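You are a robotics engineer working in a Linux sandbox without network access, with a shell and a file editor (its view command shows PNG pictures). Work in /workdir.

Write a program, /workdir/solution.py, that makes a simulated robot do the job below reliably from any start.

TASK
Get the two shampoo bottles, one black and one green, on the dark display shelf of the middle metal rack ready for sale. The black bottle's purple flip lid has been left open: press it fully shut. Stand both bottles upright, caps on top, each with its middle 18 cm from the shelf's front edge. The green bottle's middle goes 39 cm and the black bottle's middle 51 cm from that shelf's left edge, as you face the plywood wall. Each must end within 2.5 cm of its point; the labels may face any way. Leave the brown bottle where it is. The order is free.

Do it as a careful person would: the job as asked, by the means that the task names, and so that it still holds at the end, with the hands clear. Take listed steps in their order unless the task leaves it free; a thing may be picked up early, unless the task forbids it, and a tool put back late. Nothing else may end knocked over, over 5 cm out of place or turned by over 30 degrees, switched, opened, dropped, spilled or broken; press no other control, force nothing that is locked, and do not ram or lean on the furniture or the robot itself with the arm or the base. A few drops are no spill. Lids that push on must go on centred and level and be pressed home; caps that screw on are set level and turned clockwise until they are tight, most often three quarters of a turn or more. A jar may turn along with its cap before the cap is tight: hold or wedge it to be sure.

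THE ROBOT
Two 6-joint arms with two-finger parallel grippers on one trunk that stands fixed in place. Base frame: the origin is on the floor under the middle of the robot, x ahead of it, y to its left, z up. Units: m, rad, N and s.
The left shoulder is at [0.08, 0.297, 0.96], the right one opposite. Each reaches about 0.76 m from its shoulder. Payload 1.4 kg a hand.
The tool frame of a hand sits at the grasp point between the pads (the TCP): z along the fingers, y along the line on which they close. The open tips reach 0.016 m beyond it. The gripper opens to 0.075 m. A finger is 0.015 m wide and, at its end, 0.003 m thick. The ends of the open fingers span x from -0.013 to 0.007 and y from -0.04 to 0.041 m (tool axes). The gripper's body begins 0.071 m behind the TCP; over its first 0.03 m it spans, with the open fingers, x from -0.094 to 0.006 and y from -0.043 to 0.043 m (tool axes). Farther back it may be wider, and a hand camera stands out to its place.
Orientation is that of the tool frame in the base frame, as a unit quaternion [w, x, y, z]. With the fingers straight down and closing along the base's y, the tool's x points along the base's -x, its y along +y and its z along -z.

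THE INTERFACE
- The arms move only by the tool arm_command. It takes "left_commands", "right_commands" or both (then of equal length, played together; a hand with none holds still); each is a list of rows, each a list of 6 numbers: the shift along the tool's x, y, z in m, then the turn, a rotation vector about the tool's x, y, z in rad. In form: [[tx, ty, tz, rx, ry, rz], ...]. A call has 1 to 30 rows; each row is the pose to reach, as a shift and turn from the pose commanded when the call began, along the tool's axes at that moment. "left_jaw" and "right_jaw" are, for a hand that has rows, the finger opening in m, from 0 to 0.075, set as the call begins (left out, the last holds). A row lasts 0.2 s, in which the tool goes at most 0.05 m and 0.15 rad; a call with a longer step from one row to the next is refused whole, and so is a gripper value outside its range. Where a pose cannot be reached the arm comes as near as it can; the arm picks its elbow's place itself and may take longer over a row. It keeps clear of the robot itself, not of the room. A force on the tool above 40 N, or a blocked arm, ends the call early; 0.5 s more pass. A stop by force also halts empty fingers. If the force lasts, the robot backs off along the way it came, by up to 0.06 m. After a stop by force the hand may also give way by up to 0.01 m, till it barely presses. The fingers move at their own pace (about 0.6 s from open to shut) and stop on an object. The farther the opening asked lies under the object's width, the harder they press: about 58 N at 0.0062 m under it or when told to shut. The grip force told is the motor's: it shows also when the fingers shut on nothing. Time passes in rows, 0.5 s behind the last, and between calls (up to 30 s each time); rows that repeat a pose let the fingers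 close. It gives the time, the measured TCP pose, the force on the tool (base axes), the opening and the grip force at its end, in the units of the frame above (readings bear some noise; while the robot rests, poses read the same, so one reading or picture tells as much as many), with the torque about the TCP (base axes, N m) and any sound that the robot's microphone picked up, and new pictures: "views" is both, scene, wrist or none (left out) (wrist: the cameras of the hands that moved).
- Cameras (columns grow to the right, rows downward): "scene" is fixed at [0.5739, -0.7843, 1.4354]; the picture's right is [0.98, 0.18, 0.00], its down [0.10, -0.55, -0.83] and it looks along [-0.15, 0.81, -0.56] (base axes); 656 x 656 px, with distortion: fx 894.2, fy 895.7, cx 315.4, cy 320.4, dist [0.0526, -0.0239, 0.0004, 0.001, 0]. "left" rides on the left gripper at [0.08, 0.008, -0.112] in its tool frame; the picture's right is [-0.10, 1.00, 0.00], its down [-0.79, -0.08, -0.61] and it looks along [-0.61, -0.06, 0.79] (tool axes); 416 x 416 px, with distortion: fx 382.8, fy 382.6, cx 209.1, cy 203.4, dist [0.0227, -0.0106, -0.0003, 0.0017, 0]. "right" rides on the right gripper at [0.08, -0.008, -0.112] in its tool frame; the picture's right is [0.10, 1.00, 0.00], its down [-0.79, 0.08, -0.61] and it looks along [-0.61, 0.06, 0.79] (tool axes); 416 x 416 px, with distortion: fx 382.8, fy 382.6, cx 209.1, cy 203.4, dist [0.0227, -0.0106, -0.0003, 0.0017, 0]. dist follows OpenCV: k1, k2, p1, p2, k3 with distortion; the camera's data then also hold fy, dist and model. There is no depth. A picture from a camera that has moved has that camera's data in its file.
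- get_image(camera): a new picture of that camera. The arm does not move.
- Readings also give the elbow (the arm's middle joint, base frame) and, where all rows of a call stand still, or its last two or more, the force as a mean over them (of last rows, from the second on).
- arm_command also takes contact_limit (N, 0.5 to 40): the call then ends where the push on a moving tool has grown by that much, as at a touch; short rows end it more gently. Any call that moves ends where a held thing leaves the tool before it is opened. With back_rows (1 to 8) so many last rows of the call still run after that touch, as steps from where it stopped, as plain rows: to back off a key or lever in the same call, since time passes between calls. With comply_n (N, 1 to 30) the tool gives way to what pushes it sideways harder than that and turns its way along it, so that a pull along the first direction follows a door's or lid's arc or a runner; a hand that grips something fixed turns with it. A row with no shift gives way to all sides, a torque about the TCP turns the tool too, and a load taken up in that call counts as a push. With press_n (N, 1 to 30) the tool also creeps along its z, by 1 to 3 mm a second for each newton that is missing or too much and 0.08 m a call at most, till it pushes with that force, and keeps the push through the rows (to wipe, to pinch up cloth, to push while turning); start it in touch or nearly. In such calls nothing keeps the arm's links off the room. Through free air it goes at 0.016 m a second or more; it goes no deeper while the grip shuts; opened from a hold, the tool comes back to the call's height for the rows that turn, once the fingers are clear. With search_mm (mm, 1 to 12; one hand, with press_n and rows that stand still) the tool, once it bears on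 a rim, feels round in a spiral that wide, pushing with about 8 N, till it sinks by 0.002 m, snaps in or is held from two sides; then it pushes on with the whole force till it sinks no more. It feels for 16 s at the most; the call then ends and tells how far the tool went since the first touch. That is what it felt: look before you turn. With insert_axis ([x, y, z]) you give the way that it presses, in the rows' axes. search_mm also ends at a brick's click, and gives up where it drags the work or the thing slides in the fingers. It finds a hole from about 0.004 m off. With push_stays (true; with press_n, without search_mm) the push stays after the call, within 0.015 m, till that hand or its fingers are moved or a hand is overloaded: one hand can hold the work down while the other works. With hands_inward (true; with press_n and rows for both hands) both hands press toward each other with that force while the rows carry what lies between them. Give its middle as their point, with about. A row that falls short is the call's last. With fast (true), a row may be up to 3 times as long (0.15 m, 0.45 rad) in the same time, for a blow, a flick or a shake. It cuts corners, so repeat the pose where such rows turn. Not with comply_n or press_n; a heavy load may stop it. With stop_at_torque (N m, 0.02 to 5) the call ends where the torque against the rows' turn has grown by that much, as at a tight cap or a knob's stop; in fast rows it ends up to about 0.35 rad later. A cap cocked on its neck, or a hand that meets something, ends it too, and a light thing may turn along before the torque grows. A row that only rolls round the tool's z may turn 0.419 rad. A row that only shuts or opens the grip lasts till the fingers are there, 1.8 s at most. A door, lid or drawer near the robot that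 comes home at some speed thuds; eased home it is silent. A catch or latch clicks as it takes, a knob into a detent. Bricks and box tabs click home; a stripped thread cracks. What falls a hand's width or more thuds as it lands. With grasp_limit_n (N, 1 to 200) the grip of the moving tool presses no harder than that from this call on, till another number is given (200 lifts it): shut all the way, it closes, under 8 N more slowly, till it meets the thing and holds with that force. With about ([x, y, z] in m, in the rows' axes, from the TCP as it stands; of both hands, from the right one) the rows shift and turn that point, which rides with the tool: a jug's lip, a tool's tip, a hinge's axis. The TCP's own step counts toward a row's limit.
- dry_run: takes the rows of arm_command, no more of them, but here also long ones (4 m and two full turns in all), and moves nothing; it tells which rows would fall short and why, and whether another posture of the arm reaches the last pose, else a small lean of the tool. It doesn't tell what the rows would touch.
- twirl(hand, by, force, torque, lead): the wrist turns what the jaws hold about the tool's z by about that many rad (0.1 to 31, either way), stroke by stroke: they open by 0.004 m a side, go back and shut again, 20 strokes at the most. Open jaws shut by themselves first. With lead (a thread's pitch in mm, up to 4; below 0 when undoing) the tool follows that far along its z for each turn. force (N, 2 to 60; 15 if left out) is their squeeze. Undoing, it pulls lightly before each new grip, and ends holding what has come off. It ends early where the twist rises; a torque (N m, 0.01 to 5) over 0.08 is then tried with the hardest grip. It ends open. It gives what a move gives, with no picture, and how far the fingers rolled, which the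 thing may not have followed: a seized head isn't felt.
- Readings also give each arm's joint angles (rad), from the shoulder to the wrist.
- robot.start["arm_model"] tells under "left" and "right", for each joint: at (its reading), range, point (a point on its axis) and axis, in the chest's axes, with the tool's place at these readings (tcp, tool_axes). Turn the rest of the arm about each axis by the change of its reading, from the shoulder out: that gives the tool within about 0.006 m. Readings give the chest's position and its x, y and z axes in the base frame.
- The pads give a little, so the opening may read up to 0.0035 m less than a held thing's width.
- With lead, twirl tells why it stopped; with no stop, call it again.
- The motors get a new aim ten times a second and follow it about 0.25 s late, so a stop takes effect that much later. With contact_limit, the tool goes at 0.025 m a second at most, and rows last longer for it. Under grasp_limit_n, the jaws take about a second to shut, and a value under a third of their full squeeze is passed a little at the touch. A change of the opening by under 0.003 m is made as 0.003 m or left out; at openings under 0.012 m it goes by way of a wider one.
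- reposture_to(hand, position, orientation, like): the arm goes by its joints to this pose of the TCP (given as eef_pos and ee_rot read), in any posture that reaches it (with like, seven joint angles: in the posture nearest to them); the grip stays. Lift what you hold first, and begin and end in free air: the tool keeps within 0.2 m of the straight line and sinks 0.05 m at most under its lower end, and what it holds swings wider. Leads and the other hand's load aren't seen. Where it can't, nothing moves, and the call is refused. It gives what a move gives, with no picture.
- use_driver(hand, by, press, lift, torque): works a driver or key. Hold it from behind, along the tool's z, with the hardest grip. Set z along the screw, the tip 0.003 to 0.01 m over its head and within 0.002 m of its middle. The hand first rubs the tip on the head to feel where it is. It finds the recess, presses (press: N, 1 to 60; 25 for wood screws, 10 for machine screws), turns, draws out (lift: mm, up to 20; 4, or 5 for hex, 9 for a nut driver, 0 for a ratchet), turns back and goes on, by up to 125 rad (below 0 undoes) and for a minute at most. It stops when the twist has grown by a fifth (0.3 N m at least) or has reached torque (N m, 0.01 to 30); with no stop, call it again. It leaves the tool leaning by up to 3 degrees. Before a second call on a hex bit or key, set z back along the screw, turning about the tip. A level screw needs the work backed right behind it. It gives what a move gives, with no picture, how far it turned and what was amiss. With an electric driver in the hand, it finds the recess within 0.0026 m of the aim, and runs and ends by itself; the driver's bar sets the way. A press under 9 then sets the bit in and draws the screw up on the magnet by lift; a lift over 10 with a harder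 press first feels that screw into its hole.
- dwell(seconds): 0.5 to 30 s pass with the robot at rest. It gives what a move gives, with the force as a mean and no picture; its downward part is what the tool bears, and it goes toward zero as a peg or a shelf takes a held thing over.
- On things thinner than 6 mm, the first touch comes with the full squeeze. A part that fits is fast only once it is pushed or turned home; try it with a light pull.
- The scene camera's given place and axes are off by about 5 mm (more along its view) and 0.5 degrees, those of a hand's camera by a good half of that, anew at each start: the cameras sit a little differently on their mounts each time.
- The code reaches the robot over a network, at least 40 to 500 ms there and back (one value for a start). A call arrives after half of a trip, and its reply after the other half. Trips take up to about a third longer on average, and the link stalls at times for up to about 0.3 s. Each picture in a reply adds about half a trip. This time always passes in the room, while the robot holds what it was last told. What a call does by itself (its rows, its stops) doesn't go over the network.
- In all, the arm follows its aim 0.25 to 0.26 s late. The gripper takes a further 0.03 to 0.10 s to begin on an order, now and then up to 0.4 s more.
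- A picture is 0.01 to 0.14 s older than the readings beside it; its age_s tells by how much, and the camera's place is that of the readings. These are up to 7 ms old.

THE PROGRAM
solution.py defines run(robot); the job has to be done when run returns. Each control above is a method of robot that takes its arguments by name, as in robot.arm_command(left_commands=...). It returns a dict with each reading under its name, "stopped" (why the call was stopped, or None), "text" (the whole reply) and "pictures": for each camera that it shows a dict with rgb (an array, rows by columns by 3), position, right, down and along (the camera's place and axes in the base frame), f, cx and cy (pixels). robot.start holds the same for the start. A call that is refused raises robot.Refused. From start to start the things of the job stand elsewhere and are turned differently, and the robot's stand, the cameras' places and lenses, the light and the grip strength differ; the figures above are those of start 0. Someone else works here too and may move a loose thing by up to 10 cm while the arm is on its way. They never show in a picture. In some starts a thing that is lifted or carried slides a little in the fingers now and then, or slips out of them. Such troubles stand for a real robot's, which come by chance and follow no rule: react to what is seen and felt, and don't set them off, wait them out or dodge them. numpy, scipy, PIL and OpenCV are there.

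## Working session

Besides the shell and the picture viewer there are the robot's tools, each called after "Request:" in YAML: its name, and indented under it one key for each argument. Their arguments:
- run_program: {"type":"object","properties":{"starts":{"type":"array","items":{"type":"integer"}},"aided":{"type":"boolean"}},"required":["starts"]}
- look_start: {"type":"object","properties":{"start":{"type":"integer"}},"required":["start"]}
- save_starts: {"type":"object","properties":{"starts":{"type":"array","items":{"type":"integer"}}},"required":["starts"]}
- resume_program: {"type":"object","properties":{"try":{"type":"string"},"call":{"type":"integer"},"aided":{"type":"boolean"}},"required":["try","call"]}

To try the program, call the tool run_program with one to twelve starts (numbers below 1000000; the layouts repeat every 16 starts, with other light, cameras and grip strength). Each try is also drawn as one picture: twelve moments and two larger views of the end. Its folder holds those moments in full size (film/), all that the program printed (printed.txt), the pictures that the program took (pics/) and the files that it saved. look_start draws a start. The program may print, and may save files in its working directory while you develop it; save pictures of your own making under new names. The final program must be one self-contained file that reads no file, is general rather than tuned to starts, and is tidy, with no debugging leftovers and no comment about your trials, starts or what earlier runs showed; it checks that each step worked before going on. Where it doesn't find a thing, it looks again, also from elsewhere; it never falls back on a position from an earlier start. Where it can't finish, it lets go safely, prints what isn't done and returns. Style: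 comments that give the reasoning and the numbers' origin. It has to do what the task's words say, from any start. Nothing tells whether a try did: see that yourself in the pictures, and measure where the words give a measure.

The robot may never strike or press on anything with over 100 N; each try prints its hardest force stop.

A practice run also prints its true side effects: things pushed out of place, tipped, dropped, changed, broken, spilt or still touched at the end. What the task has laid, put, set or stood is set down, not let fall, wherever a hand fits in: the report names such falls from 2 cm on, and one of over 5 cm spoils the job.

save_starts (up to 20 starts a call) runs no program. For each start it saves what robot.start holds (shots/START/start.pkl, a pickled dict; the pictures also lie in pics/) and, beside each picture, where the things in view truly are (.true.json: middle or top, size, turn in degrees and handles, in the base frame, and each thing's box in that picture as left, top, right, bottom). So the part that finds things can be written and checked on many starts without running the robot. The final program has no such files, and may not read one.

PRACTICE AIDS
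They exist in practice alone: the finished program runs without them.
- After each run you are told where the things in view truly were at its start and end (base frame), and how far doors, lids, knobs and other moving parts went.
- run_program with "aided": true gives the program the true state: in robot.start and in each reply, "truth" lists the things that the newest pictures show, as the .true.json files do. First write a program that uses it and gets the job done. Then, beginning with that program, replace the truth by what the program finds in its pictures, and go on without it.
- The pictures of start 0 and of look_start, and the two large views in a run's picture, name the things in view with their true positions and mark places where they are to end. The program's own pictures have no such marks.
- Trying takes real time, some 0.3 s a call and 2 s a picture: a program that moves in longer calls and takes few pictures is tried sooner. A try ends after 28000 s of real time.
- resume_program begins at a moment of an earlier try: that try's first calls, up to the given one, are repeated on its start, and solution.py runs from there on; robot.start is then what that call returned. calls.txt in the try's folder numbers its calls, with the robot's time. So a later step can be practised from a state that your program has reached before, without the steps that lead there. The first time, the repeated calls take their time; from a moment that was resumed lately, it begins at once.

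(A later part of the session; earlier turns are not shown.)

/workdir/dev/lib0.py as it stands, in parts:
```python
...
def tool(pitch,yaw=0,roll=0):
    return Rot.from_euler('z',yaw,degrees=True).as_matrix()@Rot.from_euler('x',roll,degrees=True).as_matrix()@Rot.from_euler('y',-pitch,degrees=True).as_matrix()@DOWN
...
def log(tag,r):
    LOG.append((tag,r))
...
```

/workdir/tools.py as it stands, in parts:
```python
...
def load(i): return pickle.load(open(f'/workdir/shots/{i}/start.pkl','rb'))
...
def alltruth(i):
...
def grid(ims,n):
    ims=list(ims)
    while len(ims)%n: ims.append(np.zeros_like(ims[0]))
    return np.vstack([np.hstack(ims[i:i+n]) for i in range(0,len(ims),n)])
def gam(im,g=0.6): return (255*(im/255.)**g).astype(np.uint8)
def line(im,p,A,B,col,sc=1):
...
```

View /workdir/tmp/w.png

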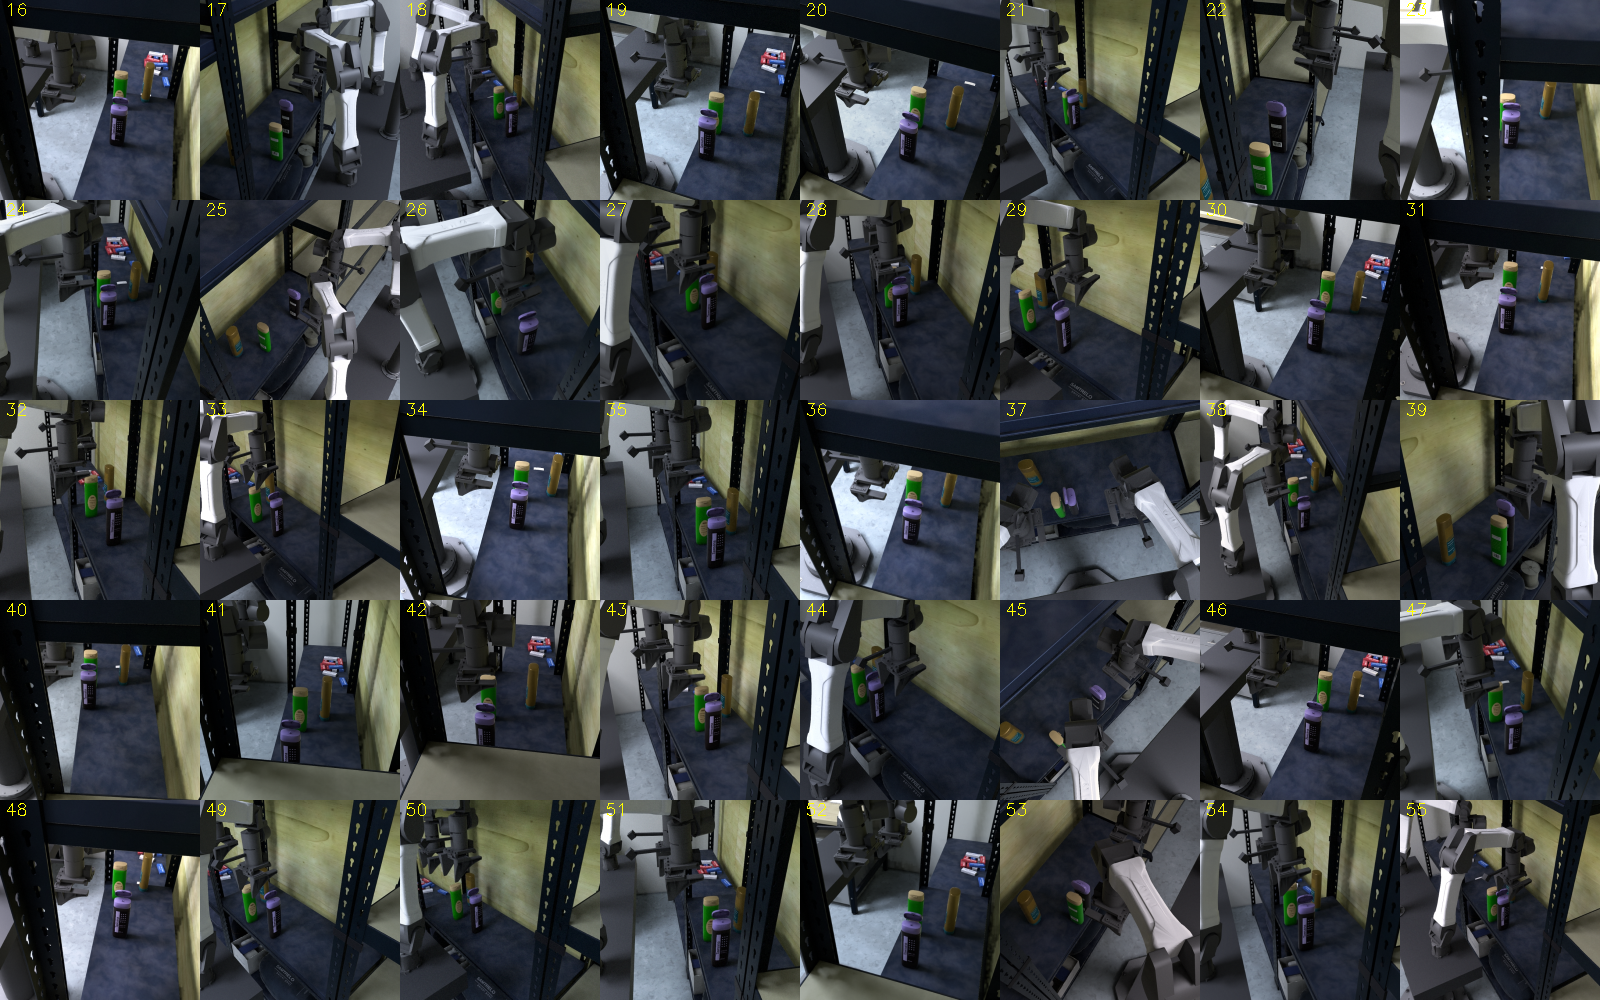

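View /workdir/tmp/w2.png

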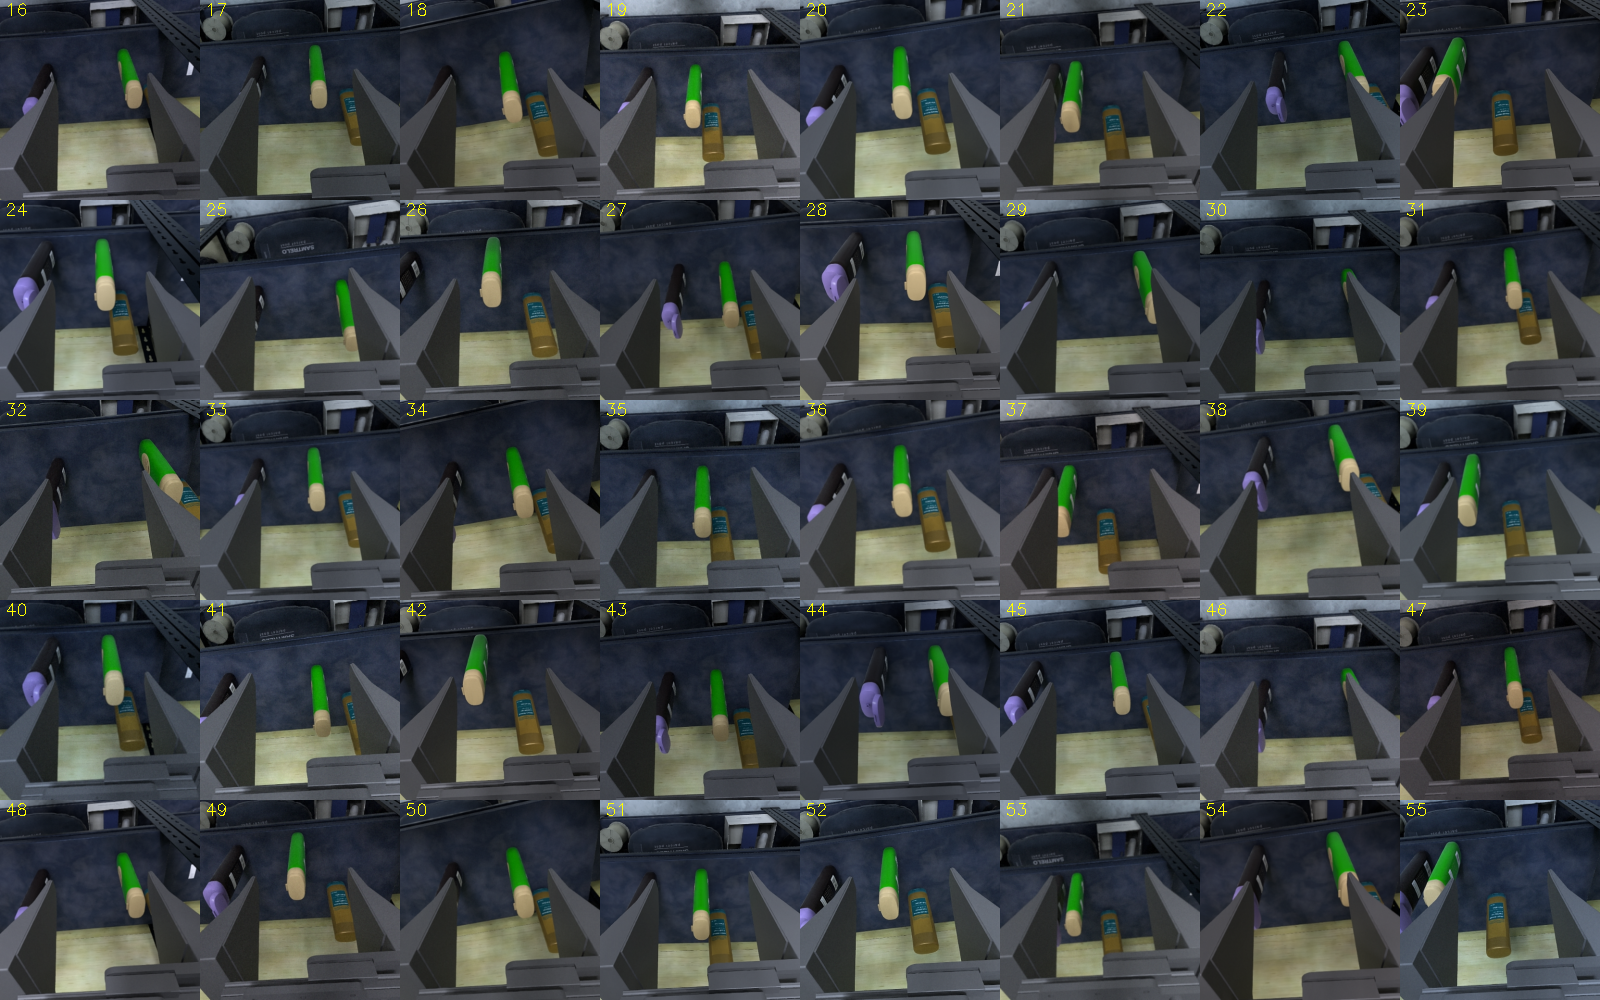

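```bash
cd /workdir; cat > tmp/col.py <<'EOF'
import sys; sys.path.insert(0,'/workdir')
from tools import *
import glob
pics=[load(i)['pictures'][c] for i in range(56) for c in ('left','right')]
for f in glob.glob('runs/007*/log.pkl'):
    for tag,r in pickle.load(open(f,'rb'))[1:]:
        pics+=[p for c,p in r['pictures'].items() if c!='scene']
H=np.zeros((400,400)); H2=np.zeros((400,400)); H3=np.zeros((400,400)); gs=[]
for p in pics:
    im=cv2.GaussianBlur(p['rgb'].astype(np.float32),(0,0),1.0)+4
    grey=np.median(im[385:,60:360].reshape(-1,3),0); gs.append(grey)
    l=np.log(im/(grey/grey[1])); a=l[...,0]-l[...,1]; b=l[...,2]-l[...,1]; v=l[...,1]
    H+=np.histogram2d(b.ravel(),a.ravel(),400,[[-1.2,0.8],[-1.2,0.8]])[0]
    H2+=np.histogram2d(b.ravel(),v.ravel(),400,[[-1.2,0.8],[1.6,5.6]])[0]
    H3+=np.histogram2d((b-a).ravel(),v.ravel(),400,[[-1.2,0.8],[1.6,5.6]])[0]
gs=np.array(gs); print(np.percentile(gs[:,1],[0,10,50,90,100]),np.percentile(gs[:,0]/gs[:,1],[0,10,50,90,100]),np.percentile(gs[:,2]/gs[:,1],[0,10,50,90,100]))
out=[]
for h,(x0,x1) in ((H,(-1.2,.8)),(H2,(1.6,5.6)),(H3,(1.6,5.6))):
    im=cv2.applyColorMap((np.log1p(h)/np.log1p(h.max())*255).astype(np.uint8),cv2.COLORMAP_TURBO); im=cv2.resize(im,(560,560))
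    for k in range(10):
        cv2.line(im,(0,k*56),(560,k*56),(128,128,128),1); cv2.putText(im,'%.1f'%(-1.2+k*.2),(0,k*56+12),0,0.4,(255,255,255),1)
        cv2.line(im,(k*56,0),(k*56,560),(128,128,128),1); cv2.putText(im,'%.1f'%(x0+k*(x1-x0)/10),(k*56,555),0,0.4,(255,255,255),1)
    out.append(im)
cv2.imwrite('tmp/w.png',np.hstack(out))
EOF
python3 tmp/col.py
```

```text
[ 30.05429077  55.44808426  75.18723297  88.15001984 111.15002441] [0.9046979  0.93711463 0.96787253 1.00686315 1.04342055] [0.98910278 1.04329183 1.06757355 1.0940123  1.13660419]
```

View /workdir/tmp/w.png

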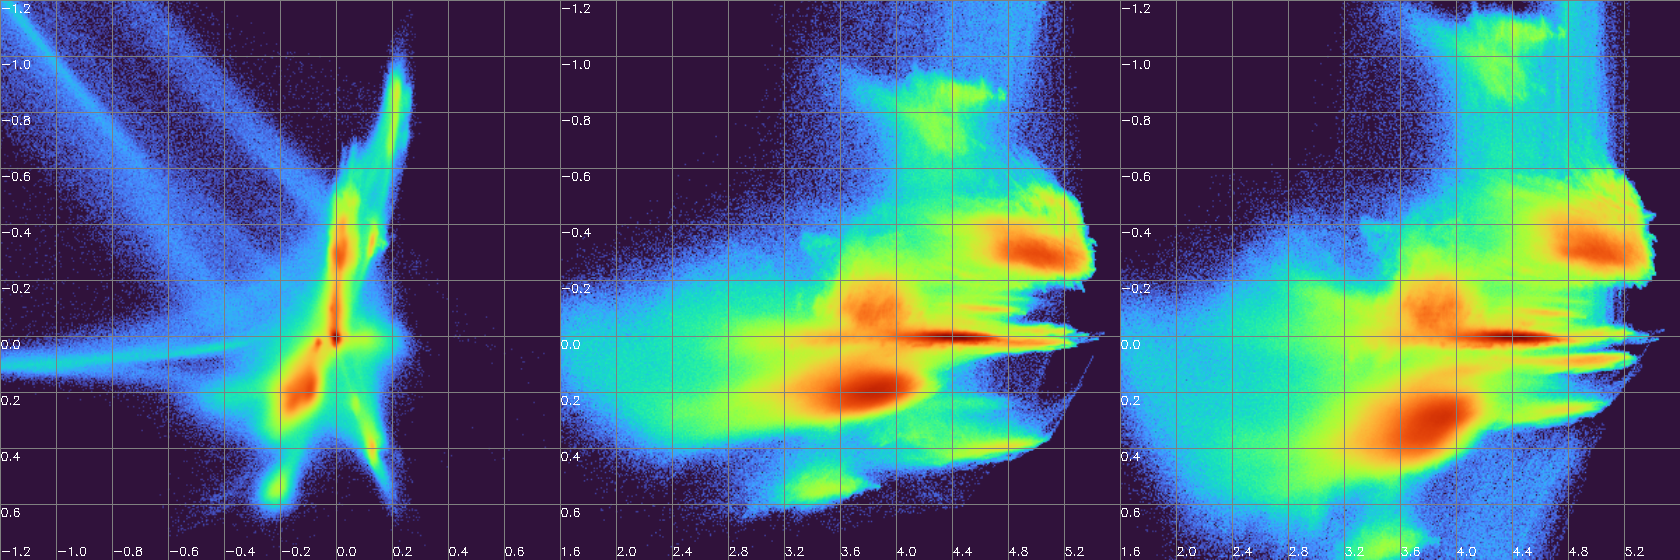

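```bash
cd /workdir; cat > tmp/tips.py <<'EOF'
import sys; sys.path.insert(0,'/workdir')
from tools import *
ims=[]
for i,c in [(0,'right'),(13,'right'),(5,'left'),(20,'left')]:
    p=load(i)['pictures'][c]
    im=gam(p['rgb'][:,:,::-1],0.5)
    for u in (105,312):
        ims.append(cv2.resize(im[125:205,u-40:u+40],None,fx=4,fy=4,interpolation=cv2.INTER_CUBIC))
L=pickle.load(open('runs/007_start9/log.pkl','rb'))
for k in (1,3):
    p=list(L[k][1]['pictures'].values())[0]
    ims.append(cv2.resize(gam(p['rgb'][:,:,::-1],0.5)[125:205,170:250],None,fx=4,fy=4,interpolation=cv2.INTER_CUBIC))
for k,(u,v) in ((1,(60,40)),(1,(230,40)),(3,(60,50)),(3,(60,190)),(3,(200,60))):
    p=list(L[k][1]['pictures'].values())[0]
    ims.append(cv2.resize(gam(p['rgb'][:,:,::-1],0.45)[v:v+128,u:u+128],(320,320),interpolation=cv2.INTER_CUBIC))
cv2.imwrite('tmp/w.png',grid(ims,5))
EOF
python3 tmp/tips.py
```

```text
(no output)
```

View /workdir/tmp/w.png

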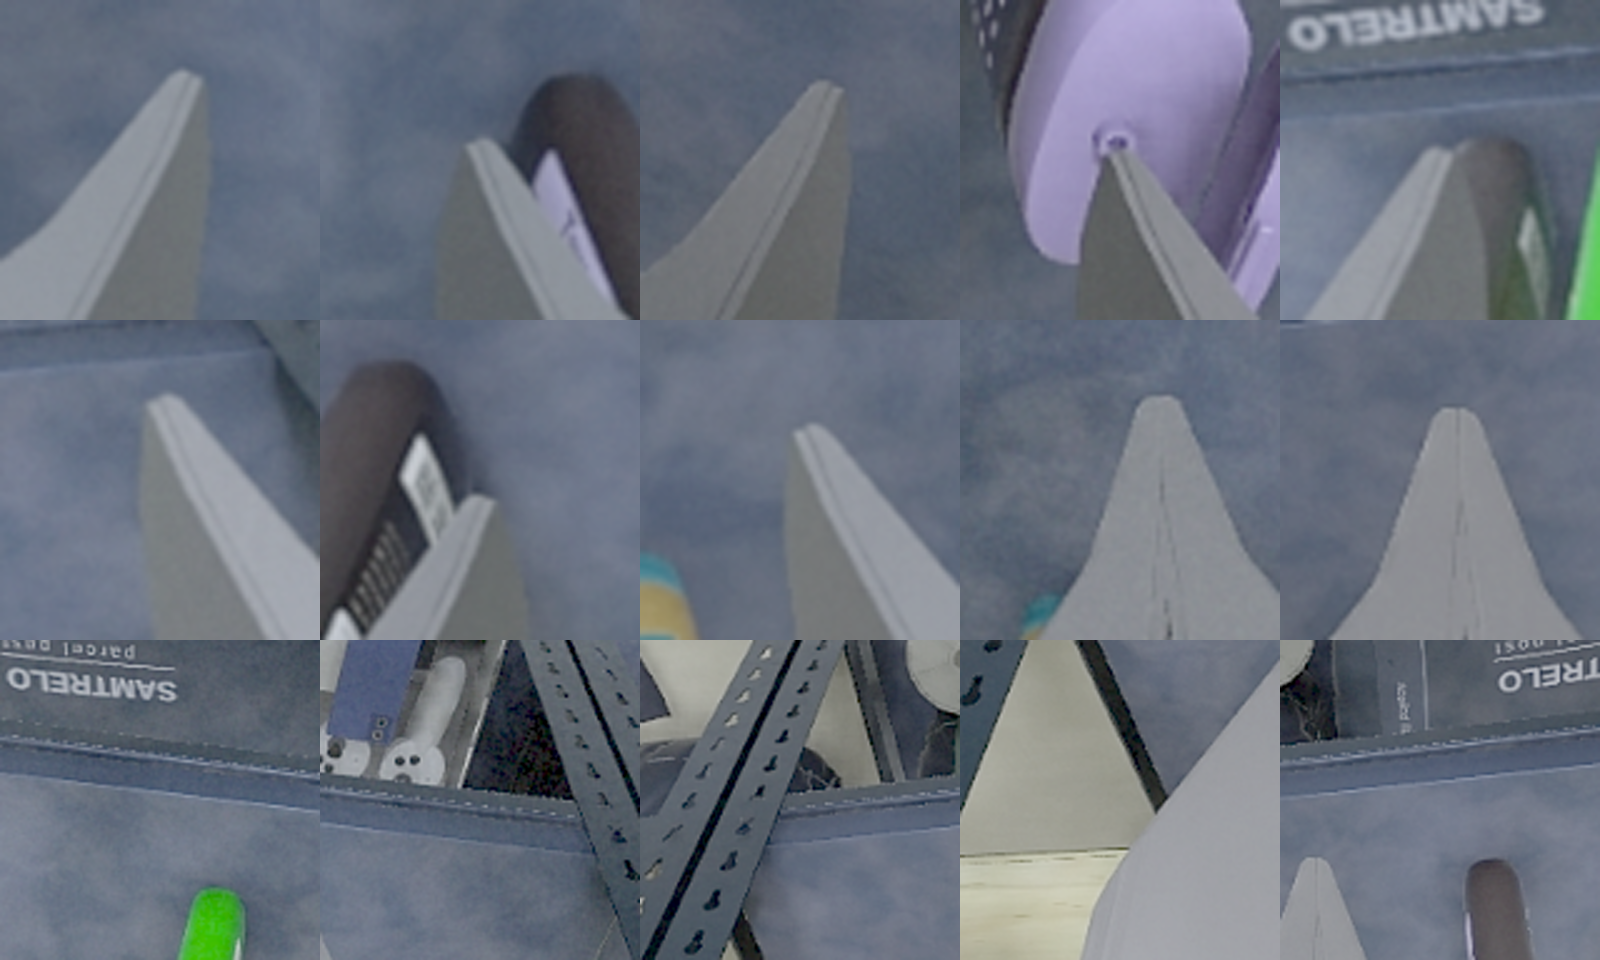

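```bash
cd /workdir; cat > dev/vis0.py <<'EOF'
import numpy as np, cv2
from scipy.spatial.transform import Rotation as Rot
def rv(v): return Rot.from_rotvec(v).as_matrix()
def ramp(x,a,b): return np.clip((x-a)/(b-a),0,1).astype(np.float32)
FINGER=np.array([[0.008,0,0.018],[-0.014,0,0.018],[0.008,0.004,0.018],[0.008,0,-0.075],[0.008,0.026,-0.075],[0.008,0.020,-0.045],[-0.094,0,-0.075],[-0.094,0.02,-0.075]])
class View:
    def __init__(s,reply,side):
        p=reply['pictures'][side]; s.p=p; s.side=side; s.rgb=p['rgb']
        s.axes=np.array([p['right'],p['down'],p['along']]).T; s.C=np.array(p['position'])
        s.tcp=np.array(reply[side+'_eef_pos']); q=reply[side+'_ee_rot']; s.tool=Rot.from_quat([*q[1:],q[0]]).as_matrix()
        s.gap=reply[side+'_finger_gap']; s.q=np.array(reply[side+'_joint angles'])
        s.err=np.zeros(6); s.mount=np.zeros(3)
        im=s.rgb.astype(np.float32)
        sm=cv2.GaussianBlur(im,(0,0),1.0)+4
        grey=np.median(sm[385:,60:360].reshape(-1,3),0); gain=grey[1]/grey
        s.im=cv2.GaussianBlur(im,(0,0),0.6)*gain
        l=np.log(sm*gain); a=l[...,0]-l[...,1]; b=l[...,2]-l[...,1]; v=l[...,1]
        s.a,s.b,s.v=a,b,v
        m={}
        m['green']=ramp(np.minimum(-a,-b),0.3,0.6)
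        m['purple']=ramp(a,0.0,0.07)*ramp(b,0.16,0.28)
        m['beige']=ramp(a+0.08*b,0.04,0.08)*ramp(-b,0.12,0.24)*ramp(b,-0.6,-0.5)
        m['black']=ramp(a,-0.02,0.05)*ramp(-np.abs(b),-0.2,-0.12)*ramp(-v,-4.2,-3.9)
        m['wood']=ramp(-b,0.12,0.22)*ramp(a,-0.15,-0.08)*ramp(-(a+0.08*b),-0.08,-0.04)*ramp(v,3.3,3.7)
        m['shelf']=ramp(b-a,0.08,0.18)*ramp(-a,0.0,0.05)*ramp(b,0.03,0.1)
        m['post']=ramp(-v,-3.7,-3.3)
        m['brown']=ramp(a,0.1,0.16)*ramp(-b,0.52,0.62)
        s.m=m
        mask=np.zeros(a.shape,np.uint8); mask[318:]=1
        for sg in (1,-1):
            P=(FINGER+[0,s.gap/2,0])*[1,sg,1]
            cv2.fillConvexPoly(mask,cv2.convexHull(s.project(s.tcp+P@s.tool.T).astype(np.int32)),1)
        s.hidden=cv2.dilate(mask,np.ones((11,11),np.uint8))
    def pose(s,err=None):
        err=s.err if err is None else err; E=rv(err[:3])
        return E@s.axes, s.tcp+err[3:]+E@(s.C-s.tcp+s.tool@s.mount)
    def project(s,P,err=None):
        A,C=s.pose(err); c=(P-C)@A; z=np.maximum(c[:,2],0.01); x=np.clip(c[:,0]/z,-1.5,1.5); y=np.clip(c[:,1]/z,-1.5,1.5); p=s.p
        k1,k2,p1,p2,k3=p['dist']; r=x*x+y*y; g=1+k1*r+k2*r*r+k3*r**3
        return np.stack([p['f']*(x*g+2*p1*x*y+p2*(r+2*x*x))+p['cx'],p['fy']*(y*g+p1*(r+2*y*y)+2*p2*x*y)+p['cy']],1)
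    def rays(s,uv):
        p=s.p; K=np.array([[p['f'],0,p['cx']],[0,p['fy'],p['cy']],[0,0,1]])
        n=cv2.undistortPoints(np.asarray(uv,float).reshape(-1,1,2),K,np.asarray(p['dist'],float)).reshape(-1,2)
        A,C=s.pose(); return C,np.c_[n,np.ones(len(n))]@A.T
def sample(img,xy,border=0):
    return cv2.remap(img,xy[...,0].astype(np.float32),xy[...,1].astype(np.float32),cv2.INTER_LINEAR,borderMode=cv2.BORDER_CONSTANT,borderValue=border)
def find_edges(view,uv,n,inside,outside,reach):
    t=np.arange(-reach-4,reach+5); xy=uv[:,None]+t[None,:,None]*n[:,None]
    mi=sample(view.m[inside],xy); mo=sample(view.m[outside],xy) if outside else 1-mi
    hid=sample(view.hidden.astype(np.float32),xy,1)>0.01
    col=np.sqrt(sample(view.im,xy)+4)
    grad=np.zeros(mi.shape); grad[:,1:-1]=np.linalg.norm(col[:,2:]-col[:,:-2],axis=2)
    k=np.arange(4,len(t)-4)
    fit=np.minimum(np.maximum(mi[:,k-2],mi[:,k-3]),mi[:,k-4]+0.3)*np.maximum(mo[:,k+3],mo[:,k+4])*~(hid[:,k-4]|hid[:,k+4])
    peak=(grad[:,k]>=grad[:,k-1])&(grad[:,k]>grad[:,k+1])
    score=np.where(peak&(fit>0.4),fit*grad[:,k],0)*(1-0.3*(t[k]/(reach+1))**2)
    j=score.argmax(1); i=np.arange(len(uv)); ok=score[i,j]>0.25; j=j+4
    g0,g1,g2=grad[i,j-1],grad[i,j],grad[i,j+1]
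    off=t[j]+0.5*(g0-g2)/np.minimum(g0-2*g1+g2,-1e-6)
    return ok,off
def ring(a,b,n,z,k=40):
    t=np.linspace(0,2*np.pi,k,endpoint=False); r=(np.abs(np.cos(t))**n+np.abs(np.sin(t))**n)**(-1/n)
    return np.c_[a*r*np.cos(t),b*r*np.sin(t),np.full(k,z)]
SHAPE={'black':dict(a=.0335,b=.019,n=3.,foot=.9,zf=.006,at=1.,zb=.18,ca=.033,cb=.0185,ct=1.,h=.211,la=.032,lb=.018,lt=.008,hy=.018),
       'green':dict(a=.0315,b=.018,n=3.,foot=.9,zf=.006,at=1.,zb=.18,ca=.031,cb=.0175,ct=1.,h=.206,la=.030,lb=.017,lt=.008,hy=.018)}
def parts(kind,S,lid):
    body=np.vstack([ring(S['a']*S['foot'],S['b']*S['foot'],S['n'],0),ring(S['a'],S['b'],S['n'],S['zf']),ring(S['a']*S['at'],S['b']*S['at'],S['n'],S['zb'])])
    cap=np.vstack([ring(S['ca'],S['cb'],S['n'],S['zb']),ring(S['ca']*S['ct'],S['cb']*S['ct'],S['n'],S['h'])])
    L=np.vstack([ring(S['la'],S['lb'],S['n'],0),ring(S['la'],S['lb'],S['n'],S['lt'])])
    L=(L-[0,S['hy'],0])@rv([-lid,0,0]).T+[0,S['hy'],S['h']]
    return [body,cap,L]
COL={'black':('black','purple','purple'),'green':('green','beige','beige')}
def place(P,x): return P@rv([0,0,x[3]]).T+x[:3]
def outline(view,P,step=4):
    uv=view.project(P); h=cv2.convexHull(uv.astype(np.float32),returnPoints=False)[:,0]
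    a,b=h,np.roll(h,-1); d=uv[b]-uv[a]; ln=np.linalg.norm(d,axis=1); cum=np.r_[0,np.cumsum(ln)]
    s=np.arange(0,cum[-1],step); k=np.searchsorted(cum,s,'right')-1; w=(s-cum[k])/ln[k]
    n=np.c_[d[k,1],-d[k,0]]/ln[k,None]
    if np.mean(np.sum(n*(uv[a[k]]-uv.mean(0)),1))<0: n=-n
    return a[k],b[k],w[:,None],n,uv[h]
def inpoly(poly,pts,margin):
    poly=poly.astype(np.float32); return np.array([cv2.pointPolygonTest(poly,(float(u),float(v)),True)>-margin for u,v in pts],bool)
EOF
cat > tmp/fit1.py <<'EOF'
import sys; sys.path.insert(0,'/workdir'); sys.path.insert(0,'/workdir/dev')
from vis0 import *
import tools, pickle, glob
from scipy.optimize import least_squares
np.set_printoptions(precision=4,suppress=True,linewidth=160)
RK=dict(D=.356,yl=.41,yr=.41,xp=.356)
def racklines(RK):
    t=np.linspace(0,1,80)[:,None]; L=lambda a,b,k=1: (np.array(a)+(np.array(b)-np.array(a))*t)[::k]
    return [(L([RK['D'],-.40,0],[RK['D'],.40,0]),np.array([1,0,0.]),'shelf','wood'),
            (L([RK['xp'],RK['yl'],.02],[RK['xp'],RK['yl'],.45]),np.array([0,-1,0.]),'post','wood'),
            (L([RK['xp'],-RK['yr'],.02],[RK['xp'],-RK['yr'],.45]),np.array([0,1,0.]),'post','wood')]
def match(view,W,reach):
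    obs=[]
    polys={k:[outline(view,place(P,W[k])) for P in parts(k,SHAPE[k],W[k][4])] for k in ('black','green')}
    C=view.pose()[1]
    for k in polys:
        Ps=parts(k,SHAPE[k],W[k][4])
        for i,(a,b,w,n,poly) in enumerate(polys[k]):
            P=place(Ps[i][a]*(1-w)+Ps[i][b]*w,W[k]); uv=view.project(P)
            keep=(uv>3).all(1)&(uv<412).all(1)
            for j in ((1,2),(2,),(1,))[i]: keep&=~inpoly(polys[k][j][4],uv,1.5)
            o='green' if k=='black' else 'black'
            if np.linalg.norm(W[o][:2]-C[:2])<np.linalg.norm(W[k][:2]-C[:2]):
                for q in polys[o]: keep&=~inpoly(q[4],uv,3)
            if not keep.any(): continue
            ok,off=find_edges(view,uv[keep],n[keep],COL[k][i],None,reach); idx=np.nonzero(keep)[0][ok]
            obs.append((k,i,a[idx],b[idx],w[idx],n[idx],uv[idx]+n[idx]*off[ok,None]))
    for i,(P,out,ci,co) in enumerate(racklines(RK)):
        Pw=place(P,W['rack']); uv=view.project(Pw); d=np.gradient(uv,axis=0); n=np.c_[d[:,1],-d[:,0]]/np.maximum(np.linalg.norm(d,axis=1),1e-6)[:,None]
        n*=np.sign(np.sum(n*(view.project(Pw+out*.01)-uv),1))[:,None]
        keep=(uv>3).all(1)&(uv<412).all(1)
        if not keep.any(): continue
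        ok,off=find_edges(view,uv[keep],n[keep],ci,co,reach); idx=np.nonzero(keep)[0][ok]
        obs.append(('rack',i,idx,idx,np.zeros((len(idx),1)),n[idx],uv[idx]+n[idx]*off[ok,None]))
    return [o for o in obs if len(o[2])]
def points(W,obs,SH=SHAPE,rk=RK):
    G={k:parts(k,SH[k],W[k][4]) for k in ('black','green')}; G['rack']=[l[0] for l in racklines(rk)]
    return np.vstack([place(G[k][i][a]*(1-w)+G[k][i][b]*w,W[k]) for k,i,a,b,w,n,uv in obs])
def fitview(view,W,reaches=(30,20,12,8,5,3,3)):
    for reach in reaches:
        obs=match(view,W,reach)
        if not obs: return None
        P=points(W,obs); n=np.vstack([o[5] for o in obs]); uv=np.vstack([o[6] for o in obs])
        sig=np.array([.07]*3+[.012]*3); c=max(0.7,reach/4)
        for it in range(4):
            r=np.sum((view.project(P)-uv)*n,1); J=np.stack([(np.sum((view.project(P,view.err+np.eye(6)[j]*1e-5)-uv)*n,1)-r)/1e-5 for j in range(6)],1)
            w=1/(1+(r/c)**2)**2/max(c*2,1.5)**2
            H=J.T@(w[:,None]*J)+np.diag(1/sig**2); view.err=view.err-np.linalg.solve(H,J.T@(w*r)+view.err/sig**2)
    view.obs=obs; view.res=r; view.sd=np.sqrt(np.diag(np.linalg.inv(H))); return r
def draw(view,W,tag=''):
    im=tools.gam(view.rgb[:,:,::-1]).copy(); im[view.hidden>0]//=2
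    for k in ('black','green'):
        for P in parts(k,SHAPE[k],W[k][4]): cv2.polylines(im,[np.round(outline(view,place(P,W[k]))[4]*16).astype(np.int32)],True,(0,255,255),1,cv2.LINE_AA,4)
    for l in racklines(RK): cv2.polylines(im,[np.round(view.project(place(l[0],W['rack']))*16).astype(np.int32)],False,(0,255,255),1,cv2.LINE_AA,4)
    for o in view.obs:
        for u,v in o[6]: cv2.circle(im,(int(round(u)),int(round(v))),1,(0,0,255),-1)
    cv2.putText(im,tag,(5,405),0,0.5,(0,255,255),1); return im
def world(T):
    return {'black':np.r_[T['black']['centre'][:2],.6,0,np.radians(80)],'green':np.r_[T['green']['centre'][:2],.6,0,0],'rack':np.r_[np.array(T['shelf']['top'])+[-.178,.001,0],0]}
if __name__=='__main__':
    ALL=[]
    for st in (2,9,11,7):
        L=pickle.load(open(f'runs/007_start{st}/log.pkl','rb')); W=world(tools.alltruth(st)); ims=[]
        views=[View(L[0][1],s) for s in ('left','right')]+[View(r,c) for tag,r in L[1:] for c in r['pictures'] if c!='scene']
        last={}
        for v in views:
            v.err=last.get(v.side,np.zeros(6)).copy()
            r=fitview(v,W); last[v.side]=v.err
            print(st,v.side,np.degrees(v.err[:3]).round(1),(v.err[3:]*1000).round(1),len(r),np.median(abs(r)).round(2),(v.sd[3:]*1000).round(1))
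            ims.append(draw(v,W)); ALL.append((st,v,W))
        cv2.imwrite(f'tmp/f{st}.png',tools.grid(ims[2:],4))
EOF
python3 tmp/fit1.py
```

```text
2 left [ 2.5  0.2 -3.5] [-4.8  4.3  4.8] 101 0.5 [1.9 2.1 2.3]
2 right [-0.5  1.4 -0. ] [ -0.8 -10.4  -1. ] 70 0.15 [4.3 4.4 7. ]
2 left [ 2.7  1.  -2.5] [-7.2 -0.4  4.3] 86 0.36 [3.4 3.1 2.7]
2 left [ 2.1  1.4 -1.6] [-4.   2.8  0.9] 23 0.27 [9.3 8.8 9.2]
2 right [-1.   1.   0.1] [ -5.1 -15.2  -5.3] 65 0.17 [2.2 3.4 3.4]
2 right [-2.2  1.6 -0.8] [-1.9 -8.2 -0.2] 63 0.21 [ 6.2  9.4 10.7]
2 right [-3.1  1.1 -1.6] [-2.7 -5.4  0.4] 155 0.26 [0.9 0.9 1.4]
2 right [-2.1  1.1 -0.7] [ 0.7 -5.7 -5.9] 141 0.18 [0.4 0.2 0.9]
2 right [-2.9  0.7 -1.4] [-0.3 -9.4 -8.3] 180 0.32 [1.1 0.7 0.8]
2 right [-2.2  0.8  0.1] [ -4.9 -13.3 -11. ] 62 0.14 [3.3 1.4 1.9]
2 left [ 3.1 -0.3 -5.2] [-2.7  7.9 -3. ] 173 0.6 [0.8 1.  0.7]
2 left [ 3.6  0.3 -4.5] [ 3.7  2.9 -5.9] 105 0.16 [0.8 0.5 1.1]
2 left [ 4.5 -1.2 -4.1] [ -6.1  11.  -10.3] 132 0.31 [2.  0.8 1.2]
2 left [ 6.2  0.  -3. ] [ -4.4  10.4 -11.2] 130 0.16 [2.3 0.7 0.9]
9 left [-3.1 -3.6 -2.8] [-5.6 -4.6  3.4] 80 0.44 [6.9 6.2 5.3]
9 right [-2.7 -2.1  0.3] [-0.5 -2.2 -5. ] 144 0.54 [1.6 1.1 2. ]
9 left [-1.1 -5.1 -2.5] [-15.6 -10.7   3.4] 70 0.21 [4.3 8.1 6.1]
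9 left [-2.3 -3.5 -2.3] [-3.7 -3.8  1.5] 61 0.33 [7.3 4.3 7.1]
9 right [-1.6 -2.4  0.7] [-1.7 -9.6 -6.9] 83 0.29 [4.1 5.7 4. ]
9 right [-2.5 -2.4 -0.1] [-0.4 -3.  -5. ] 64 0.13 [4.3 4.1 7.4]
9 right [-1.5 -1.7  1.4] [-2.4 -3.1  1.2] 142 0.17 [1.2 0.6 2.1]
9 right [-0.7 -1.5  1.9] [ 1.8 -2.5  3.4] 144 0.23 [0.6 0.7 1.1]
9 right [-1.6 -1.8  0.6] [-4.  -7.2 -2.5] 158 0.33 [2.3 0.8 1.5]
9 right [-1.1 -2.1  0.2] [-9.2 -7.8 -0.5] 73 0.28 [2.3 0.8 1.4]
9 left [-0.9 -5.  -2.1] [ -5.3 -10.1  -4.8] 111 0.21 [1.5 1.  2.4]
9 left [-2.4 -1.3 -0.3] [ 5.6 -9.9  3.2] 8 1.1 [ 7.8  7.1 11.3]
9 left [ 0.  -1.9 -1.3] [-13.2  -5.4   2.9] 83 0.29 [3.6 4.6 2.6]
9 left [ 0.7 -2.2 -1.4] [-11.8  -8.3   6.5] 85 0.16 [3.6 5.4 3.2]
11 left [-2.4 -4.3 -1.2] [-6.8 -1.5  1.5] 116 0.52 [2.1 4.1 1.8]
11 right [ 0.4  2.3 -0.8] [-12.6  -5.7  -3.6] 44 0.14 [ 7.  10.5 11.4]
11 left [-2.6 -4.2 -0.8] [-1.6 -1.   0.5] 99 0.26 [3.4 5.1 2.4]
11 left [-2.4 -2.4  0.8] [-0.5 -9.4 11.8] 69 0.44 [5.4 2.  3.5]
11 right [ 0.1  3.8 -2. ] [ 3.1 -6.4 -0.8] 36 0.17 [10.8 10.3 11.6]
11 right [-0.1  3.4  0.1] [-5.  -3.3 -2.4] 40 0.23 [10.1 11.  11.4]
11 right [-2.4  5.1 -1.2] [-12.9 -17.3  -6.1] 142 0.9 [1.2 1.3 1.2]
11 right [-2.9  5.5 -0.2] [-16.1 -20.1 -17.5] 190 0.62 [0.7 0.5 0.8]
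11 right [ 1.7  3.1 -0.5] [-5.9 -0.5 -0.3] 46 0.15 [ 5.6  2.9 10.3]
11 right [-2.   1.  -3.1] [ 2.8 -0.7  6.6] 36 0.27 [9.1 5.3 6.5]
11 left [-1.8 -4.4 -0.8] [-5.5 -3.6  4.3] 208 0.45 [0.7 0.6 0.6]
11 left [-1.2 -4.2 -0.3] [ 0.7 -4.   0.8] 113 0.17 [0.7 0.5 0.6]
11 left [-1.7 -2.7 -0.6] [-2.1 -4.4 11.4] 158 0.3 [1.4 0.7 1.2]
11 left [-1.3 -3.8 -0.9] [-11.8  -2.8  15.5] 118 0.14 [1.3 0.4 1.3]
7 left [ 1.7 -1.3  0.5] [-1.1 12.1 -6. ] 86 0.2 [1.6 2.5 1.9]
7 right [-1.3 -1.9  4.5] [ 5.7 -3.5  1.2] 50 0.12 [4.2 6.1 5.1]
7 left [ 2.3 -0.5  2.2] [-3.7  6.7  2.1] 39 0.13 [ 4.4  7.8 10.1]
7 left [ 2.  -0.5  0.9] [ 1.2 15.4 -0.8] 115 0.39 [3.1 4.5 3.5]
7 right [ 0.3 -2.1  7.2] [ 0.6  2.8 -1.4] 185 0.28 [1.5 1.3 1.5]
7 right [ 0.6 -2.6  6.3] [-6.3  3.   3.4] 46 0.06 [ 4.1  9.7 10.7]
7 right [-0.4 -2.4  6.1] [-5.6  6.2  1. ] 191 0.34 [0.7 0.6 0.7]
7 right [-0.6 -2.5  6.4] [-1.5  7.4 -0.2] 193 0.19 [0.4 0.5 0.4]
7 right [-2.4 -2.1  4.8] [-6.1  8.7  0.2] 162 0.43 [0.9 1.5 0.7]
7 right [-1.6 -4.2  2.6] [ 1.6  8.2 -3.7] 112 0.94 [1.3 1.1 1. ]
7 left [ 1.9 -1.4  1.4] [-1.5  8.5 -0.4] 168 0.43 [0.8 1.3 0.9]
7 left [ 1.5 -1.   1. ] [ 3.2  5.9 -2. ] 142 0.55 [0.8 1.2 0.9]
7 left [ 1.6 -0.9 -1.7] [ 9.6 14.1 -2.2] 138 0.21 [2.8 1.3 1.7]
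7 left [1.4 0.8 3.4] [3.5 3.7 0. ] 128 0.26 [2.2 1.9 1.8]
```

View /workdir/tmp/f2.png

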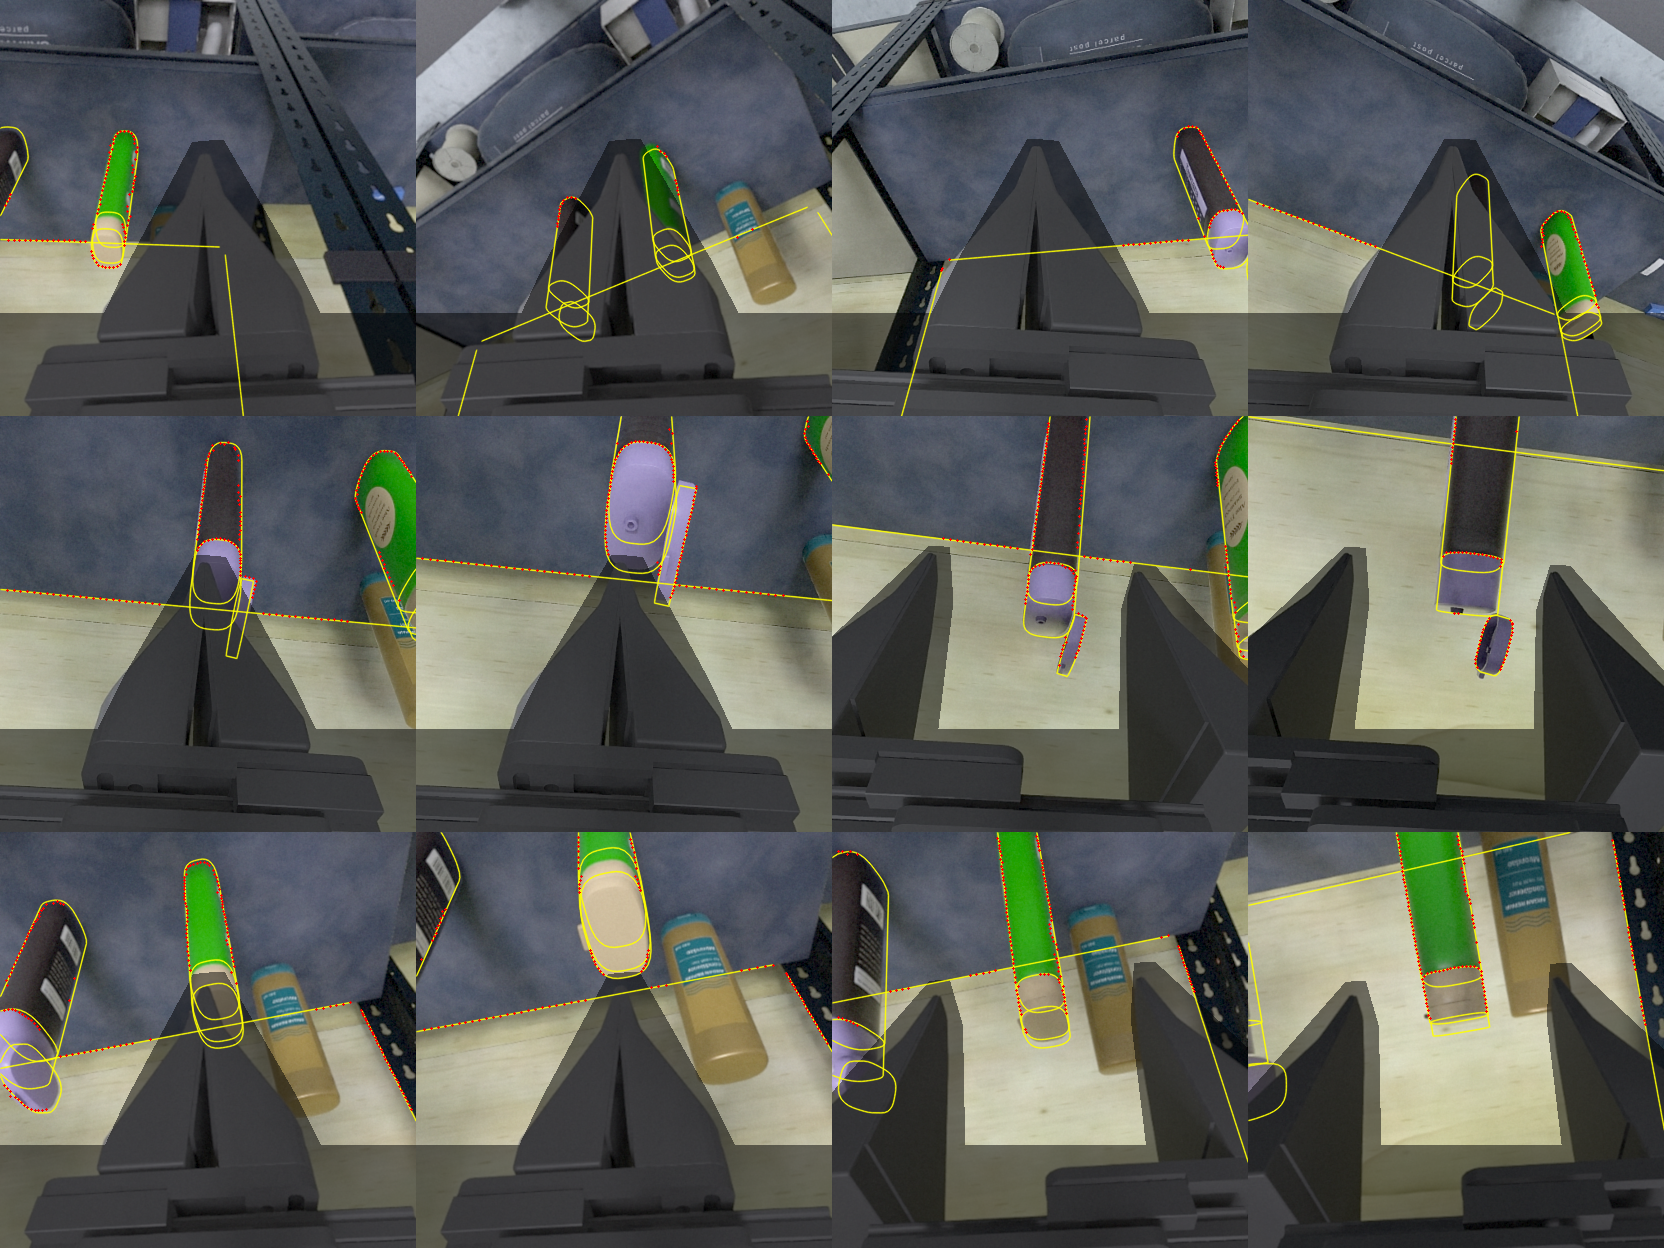

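```bash
cd /workdir; cat > tmp/fit2.py <<'EOF'
import sys; sys.path.insert(0,'/workdir/tmp')
from fit1 import *
import fit1, copy
SHAPE['green']['zb']=.184
ALL=[]
for st in (2,9,11,7):
    L=pickle.load(open(f'runs/007_start{st}/log.pkl','rb')); W=world(tools.alltruth(st))
    views=[View(L[0][1],s) for s in ('left','right')]+[View(r,c) for tag,r in L[1:] for c in r['pictures'] if c!='scene']
    last={}
    for v in views:
        v.err=last.get(v.side,np.zeros(6)).copy(); fitview(v,W); last[v.side]=v.err; ALL.append((st,v,W))
for st in range(56):
    s=tools.load(st); W=world(tools.alltruth(st))
    for side in ('left','right'):
        v=View(s,side); r=fitview(v,W)
        if r is not None and len(r)>110 and np.median(abs(r))<0.6: ALL.append((st,v,W))
print(len(ALL))
keys=[(k,n) for k in ('black','green') for n in ('a','b','n','foot','zf','at','zb','ca','cb','ct','la','lb','lt')]+[('rack',n) for n in ('D','yl','yr')]
def get(k,n): return RK[n] if k=='rack' else SHAPE[k][n]
def put(k,n,x):
    if k=='rack':
        RK[n]=x
        if n=='D': RK['xp']=x
    else: SHAPE[k][n]=x
x0=np.array([get(*k) for k in keys]); sg=np.array([0.7 if n=='n' else 0.1 if n in('foot','at','ct') else 0.0004 if n in ('a','b') else 0.004 for k,n in keys])
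for outer,reach in enumerate((10,8,8,6,5,4,4,3)):
    Hs=np.diag(1/sg**2); x=np.array([get(*k) for k in keys]); gs=(x-x0)/sg**2; rr=[]
    for st,v,W in ALL:
        fitview(v,W,(reach,))
        obs=v.obs; P=points(W,obs); n=np.vstack([o[5] for o in obs]); uv=np.vstack([o[6] for o in obs]); r=np.sum((v.project(P)-uv)*n,1); rr.append(r)
        J=np.stack([(np.sum((v.project(P,v.err+np.eye(6)[j]*1e-5)-uv)*n,1)-r)/1e-5 for j in range(6)],1)
        Js=[]
        for k in keys:
            o=get(*k); put(*k,o+1e-5); Js.append((np.sum((v.project(points(W,obs))-uv)*n,1)-r)/1e-5); put(*k,o)
        Js=np.stack(Js,1); c=max(0.7,reach/3); w=1/(1+(r/c)**2)**2/1.5**2; sig=np.array([.07]*3+[.012]*3)
        A=np.linalg.inv(J.T@(w[:,None]*J)+np.diag(1/sig**2)); B=Js.T@(w[:,None]*J); g=J.T@(w*r)+v.err/sig**2
        Hs+=Js.T@(w[:,None]*Js)-B@A@B.T; gs+=Js.T@(w*r)-B@A@g
    x=x-np.linalg.solve(Hs,gs)
    for k,xx in zip(keys,x): put(*k,xx)
    rr=np.concatenate(rr); print(outer,len(rr),np.median(abs(rr)))
for k in SHAPE: print(k,{n:round(float(x),4) for n,x in SHAPE[k].items()})
print(RK)
for st in (2,11):
    cv2.imwrite(f'tmp/f{st}.png',tools.grid([draw(v,W) for s,v,W in ALL[:56] if s==st][6:],4))
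EOF
time python3 tmp/fit2.py
```

```text
90
0 11742 0.5756499697138597
1 11544 0.3466224249753802
2 11717 0.3142664187144781
3 11447 0.27402910339792874
4 11257 0.24165331004460147
5 11004 0.2186648177786263
6 11003 0.21487256932047377
7 10800 0.1909097358952522
black {'a': 0.0324, 'b': 0.0174, 'n': 2.8179, 'foot': 0.8825, 'zf': 0.0099, 'at': 0.9868, 'zb': 0.184, 'ca': 0.033, 'cb': 0.0182, 'ct': 0.9805, 'h': 0.211, 'la': 0.032, 'lb': 0.0174, 'lt': 0.0087, 'hy': 0.018}
green {'a': 0.0312, 'b': 0.0182, 'n': 2.8399, 'foot': 0.8468, 'zf': 0.0091, 'at': 0.998, 'zb': 0.1883, 'ca': 0.0311, 'cb': 0.0177, 'ct': 0.982, 'h': 0.206, 'la': 0.0306, 'lb': 0.0166, 'lt': 0.0074, 'hy': 0.018}
{'D': np.float64(0.34828734546591295), 'yl': np.float64(0.4102734304210485), 'yr': np.float64(0.4114253167692413), 'xp': np.float64(0.34828734546591295)}
real	0m28.917s
user	0m27.928s
sys	0m1.114s
```

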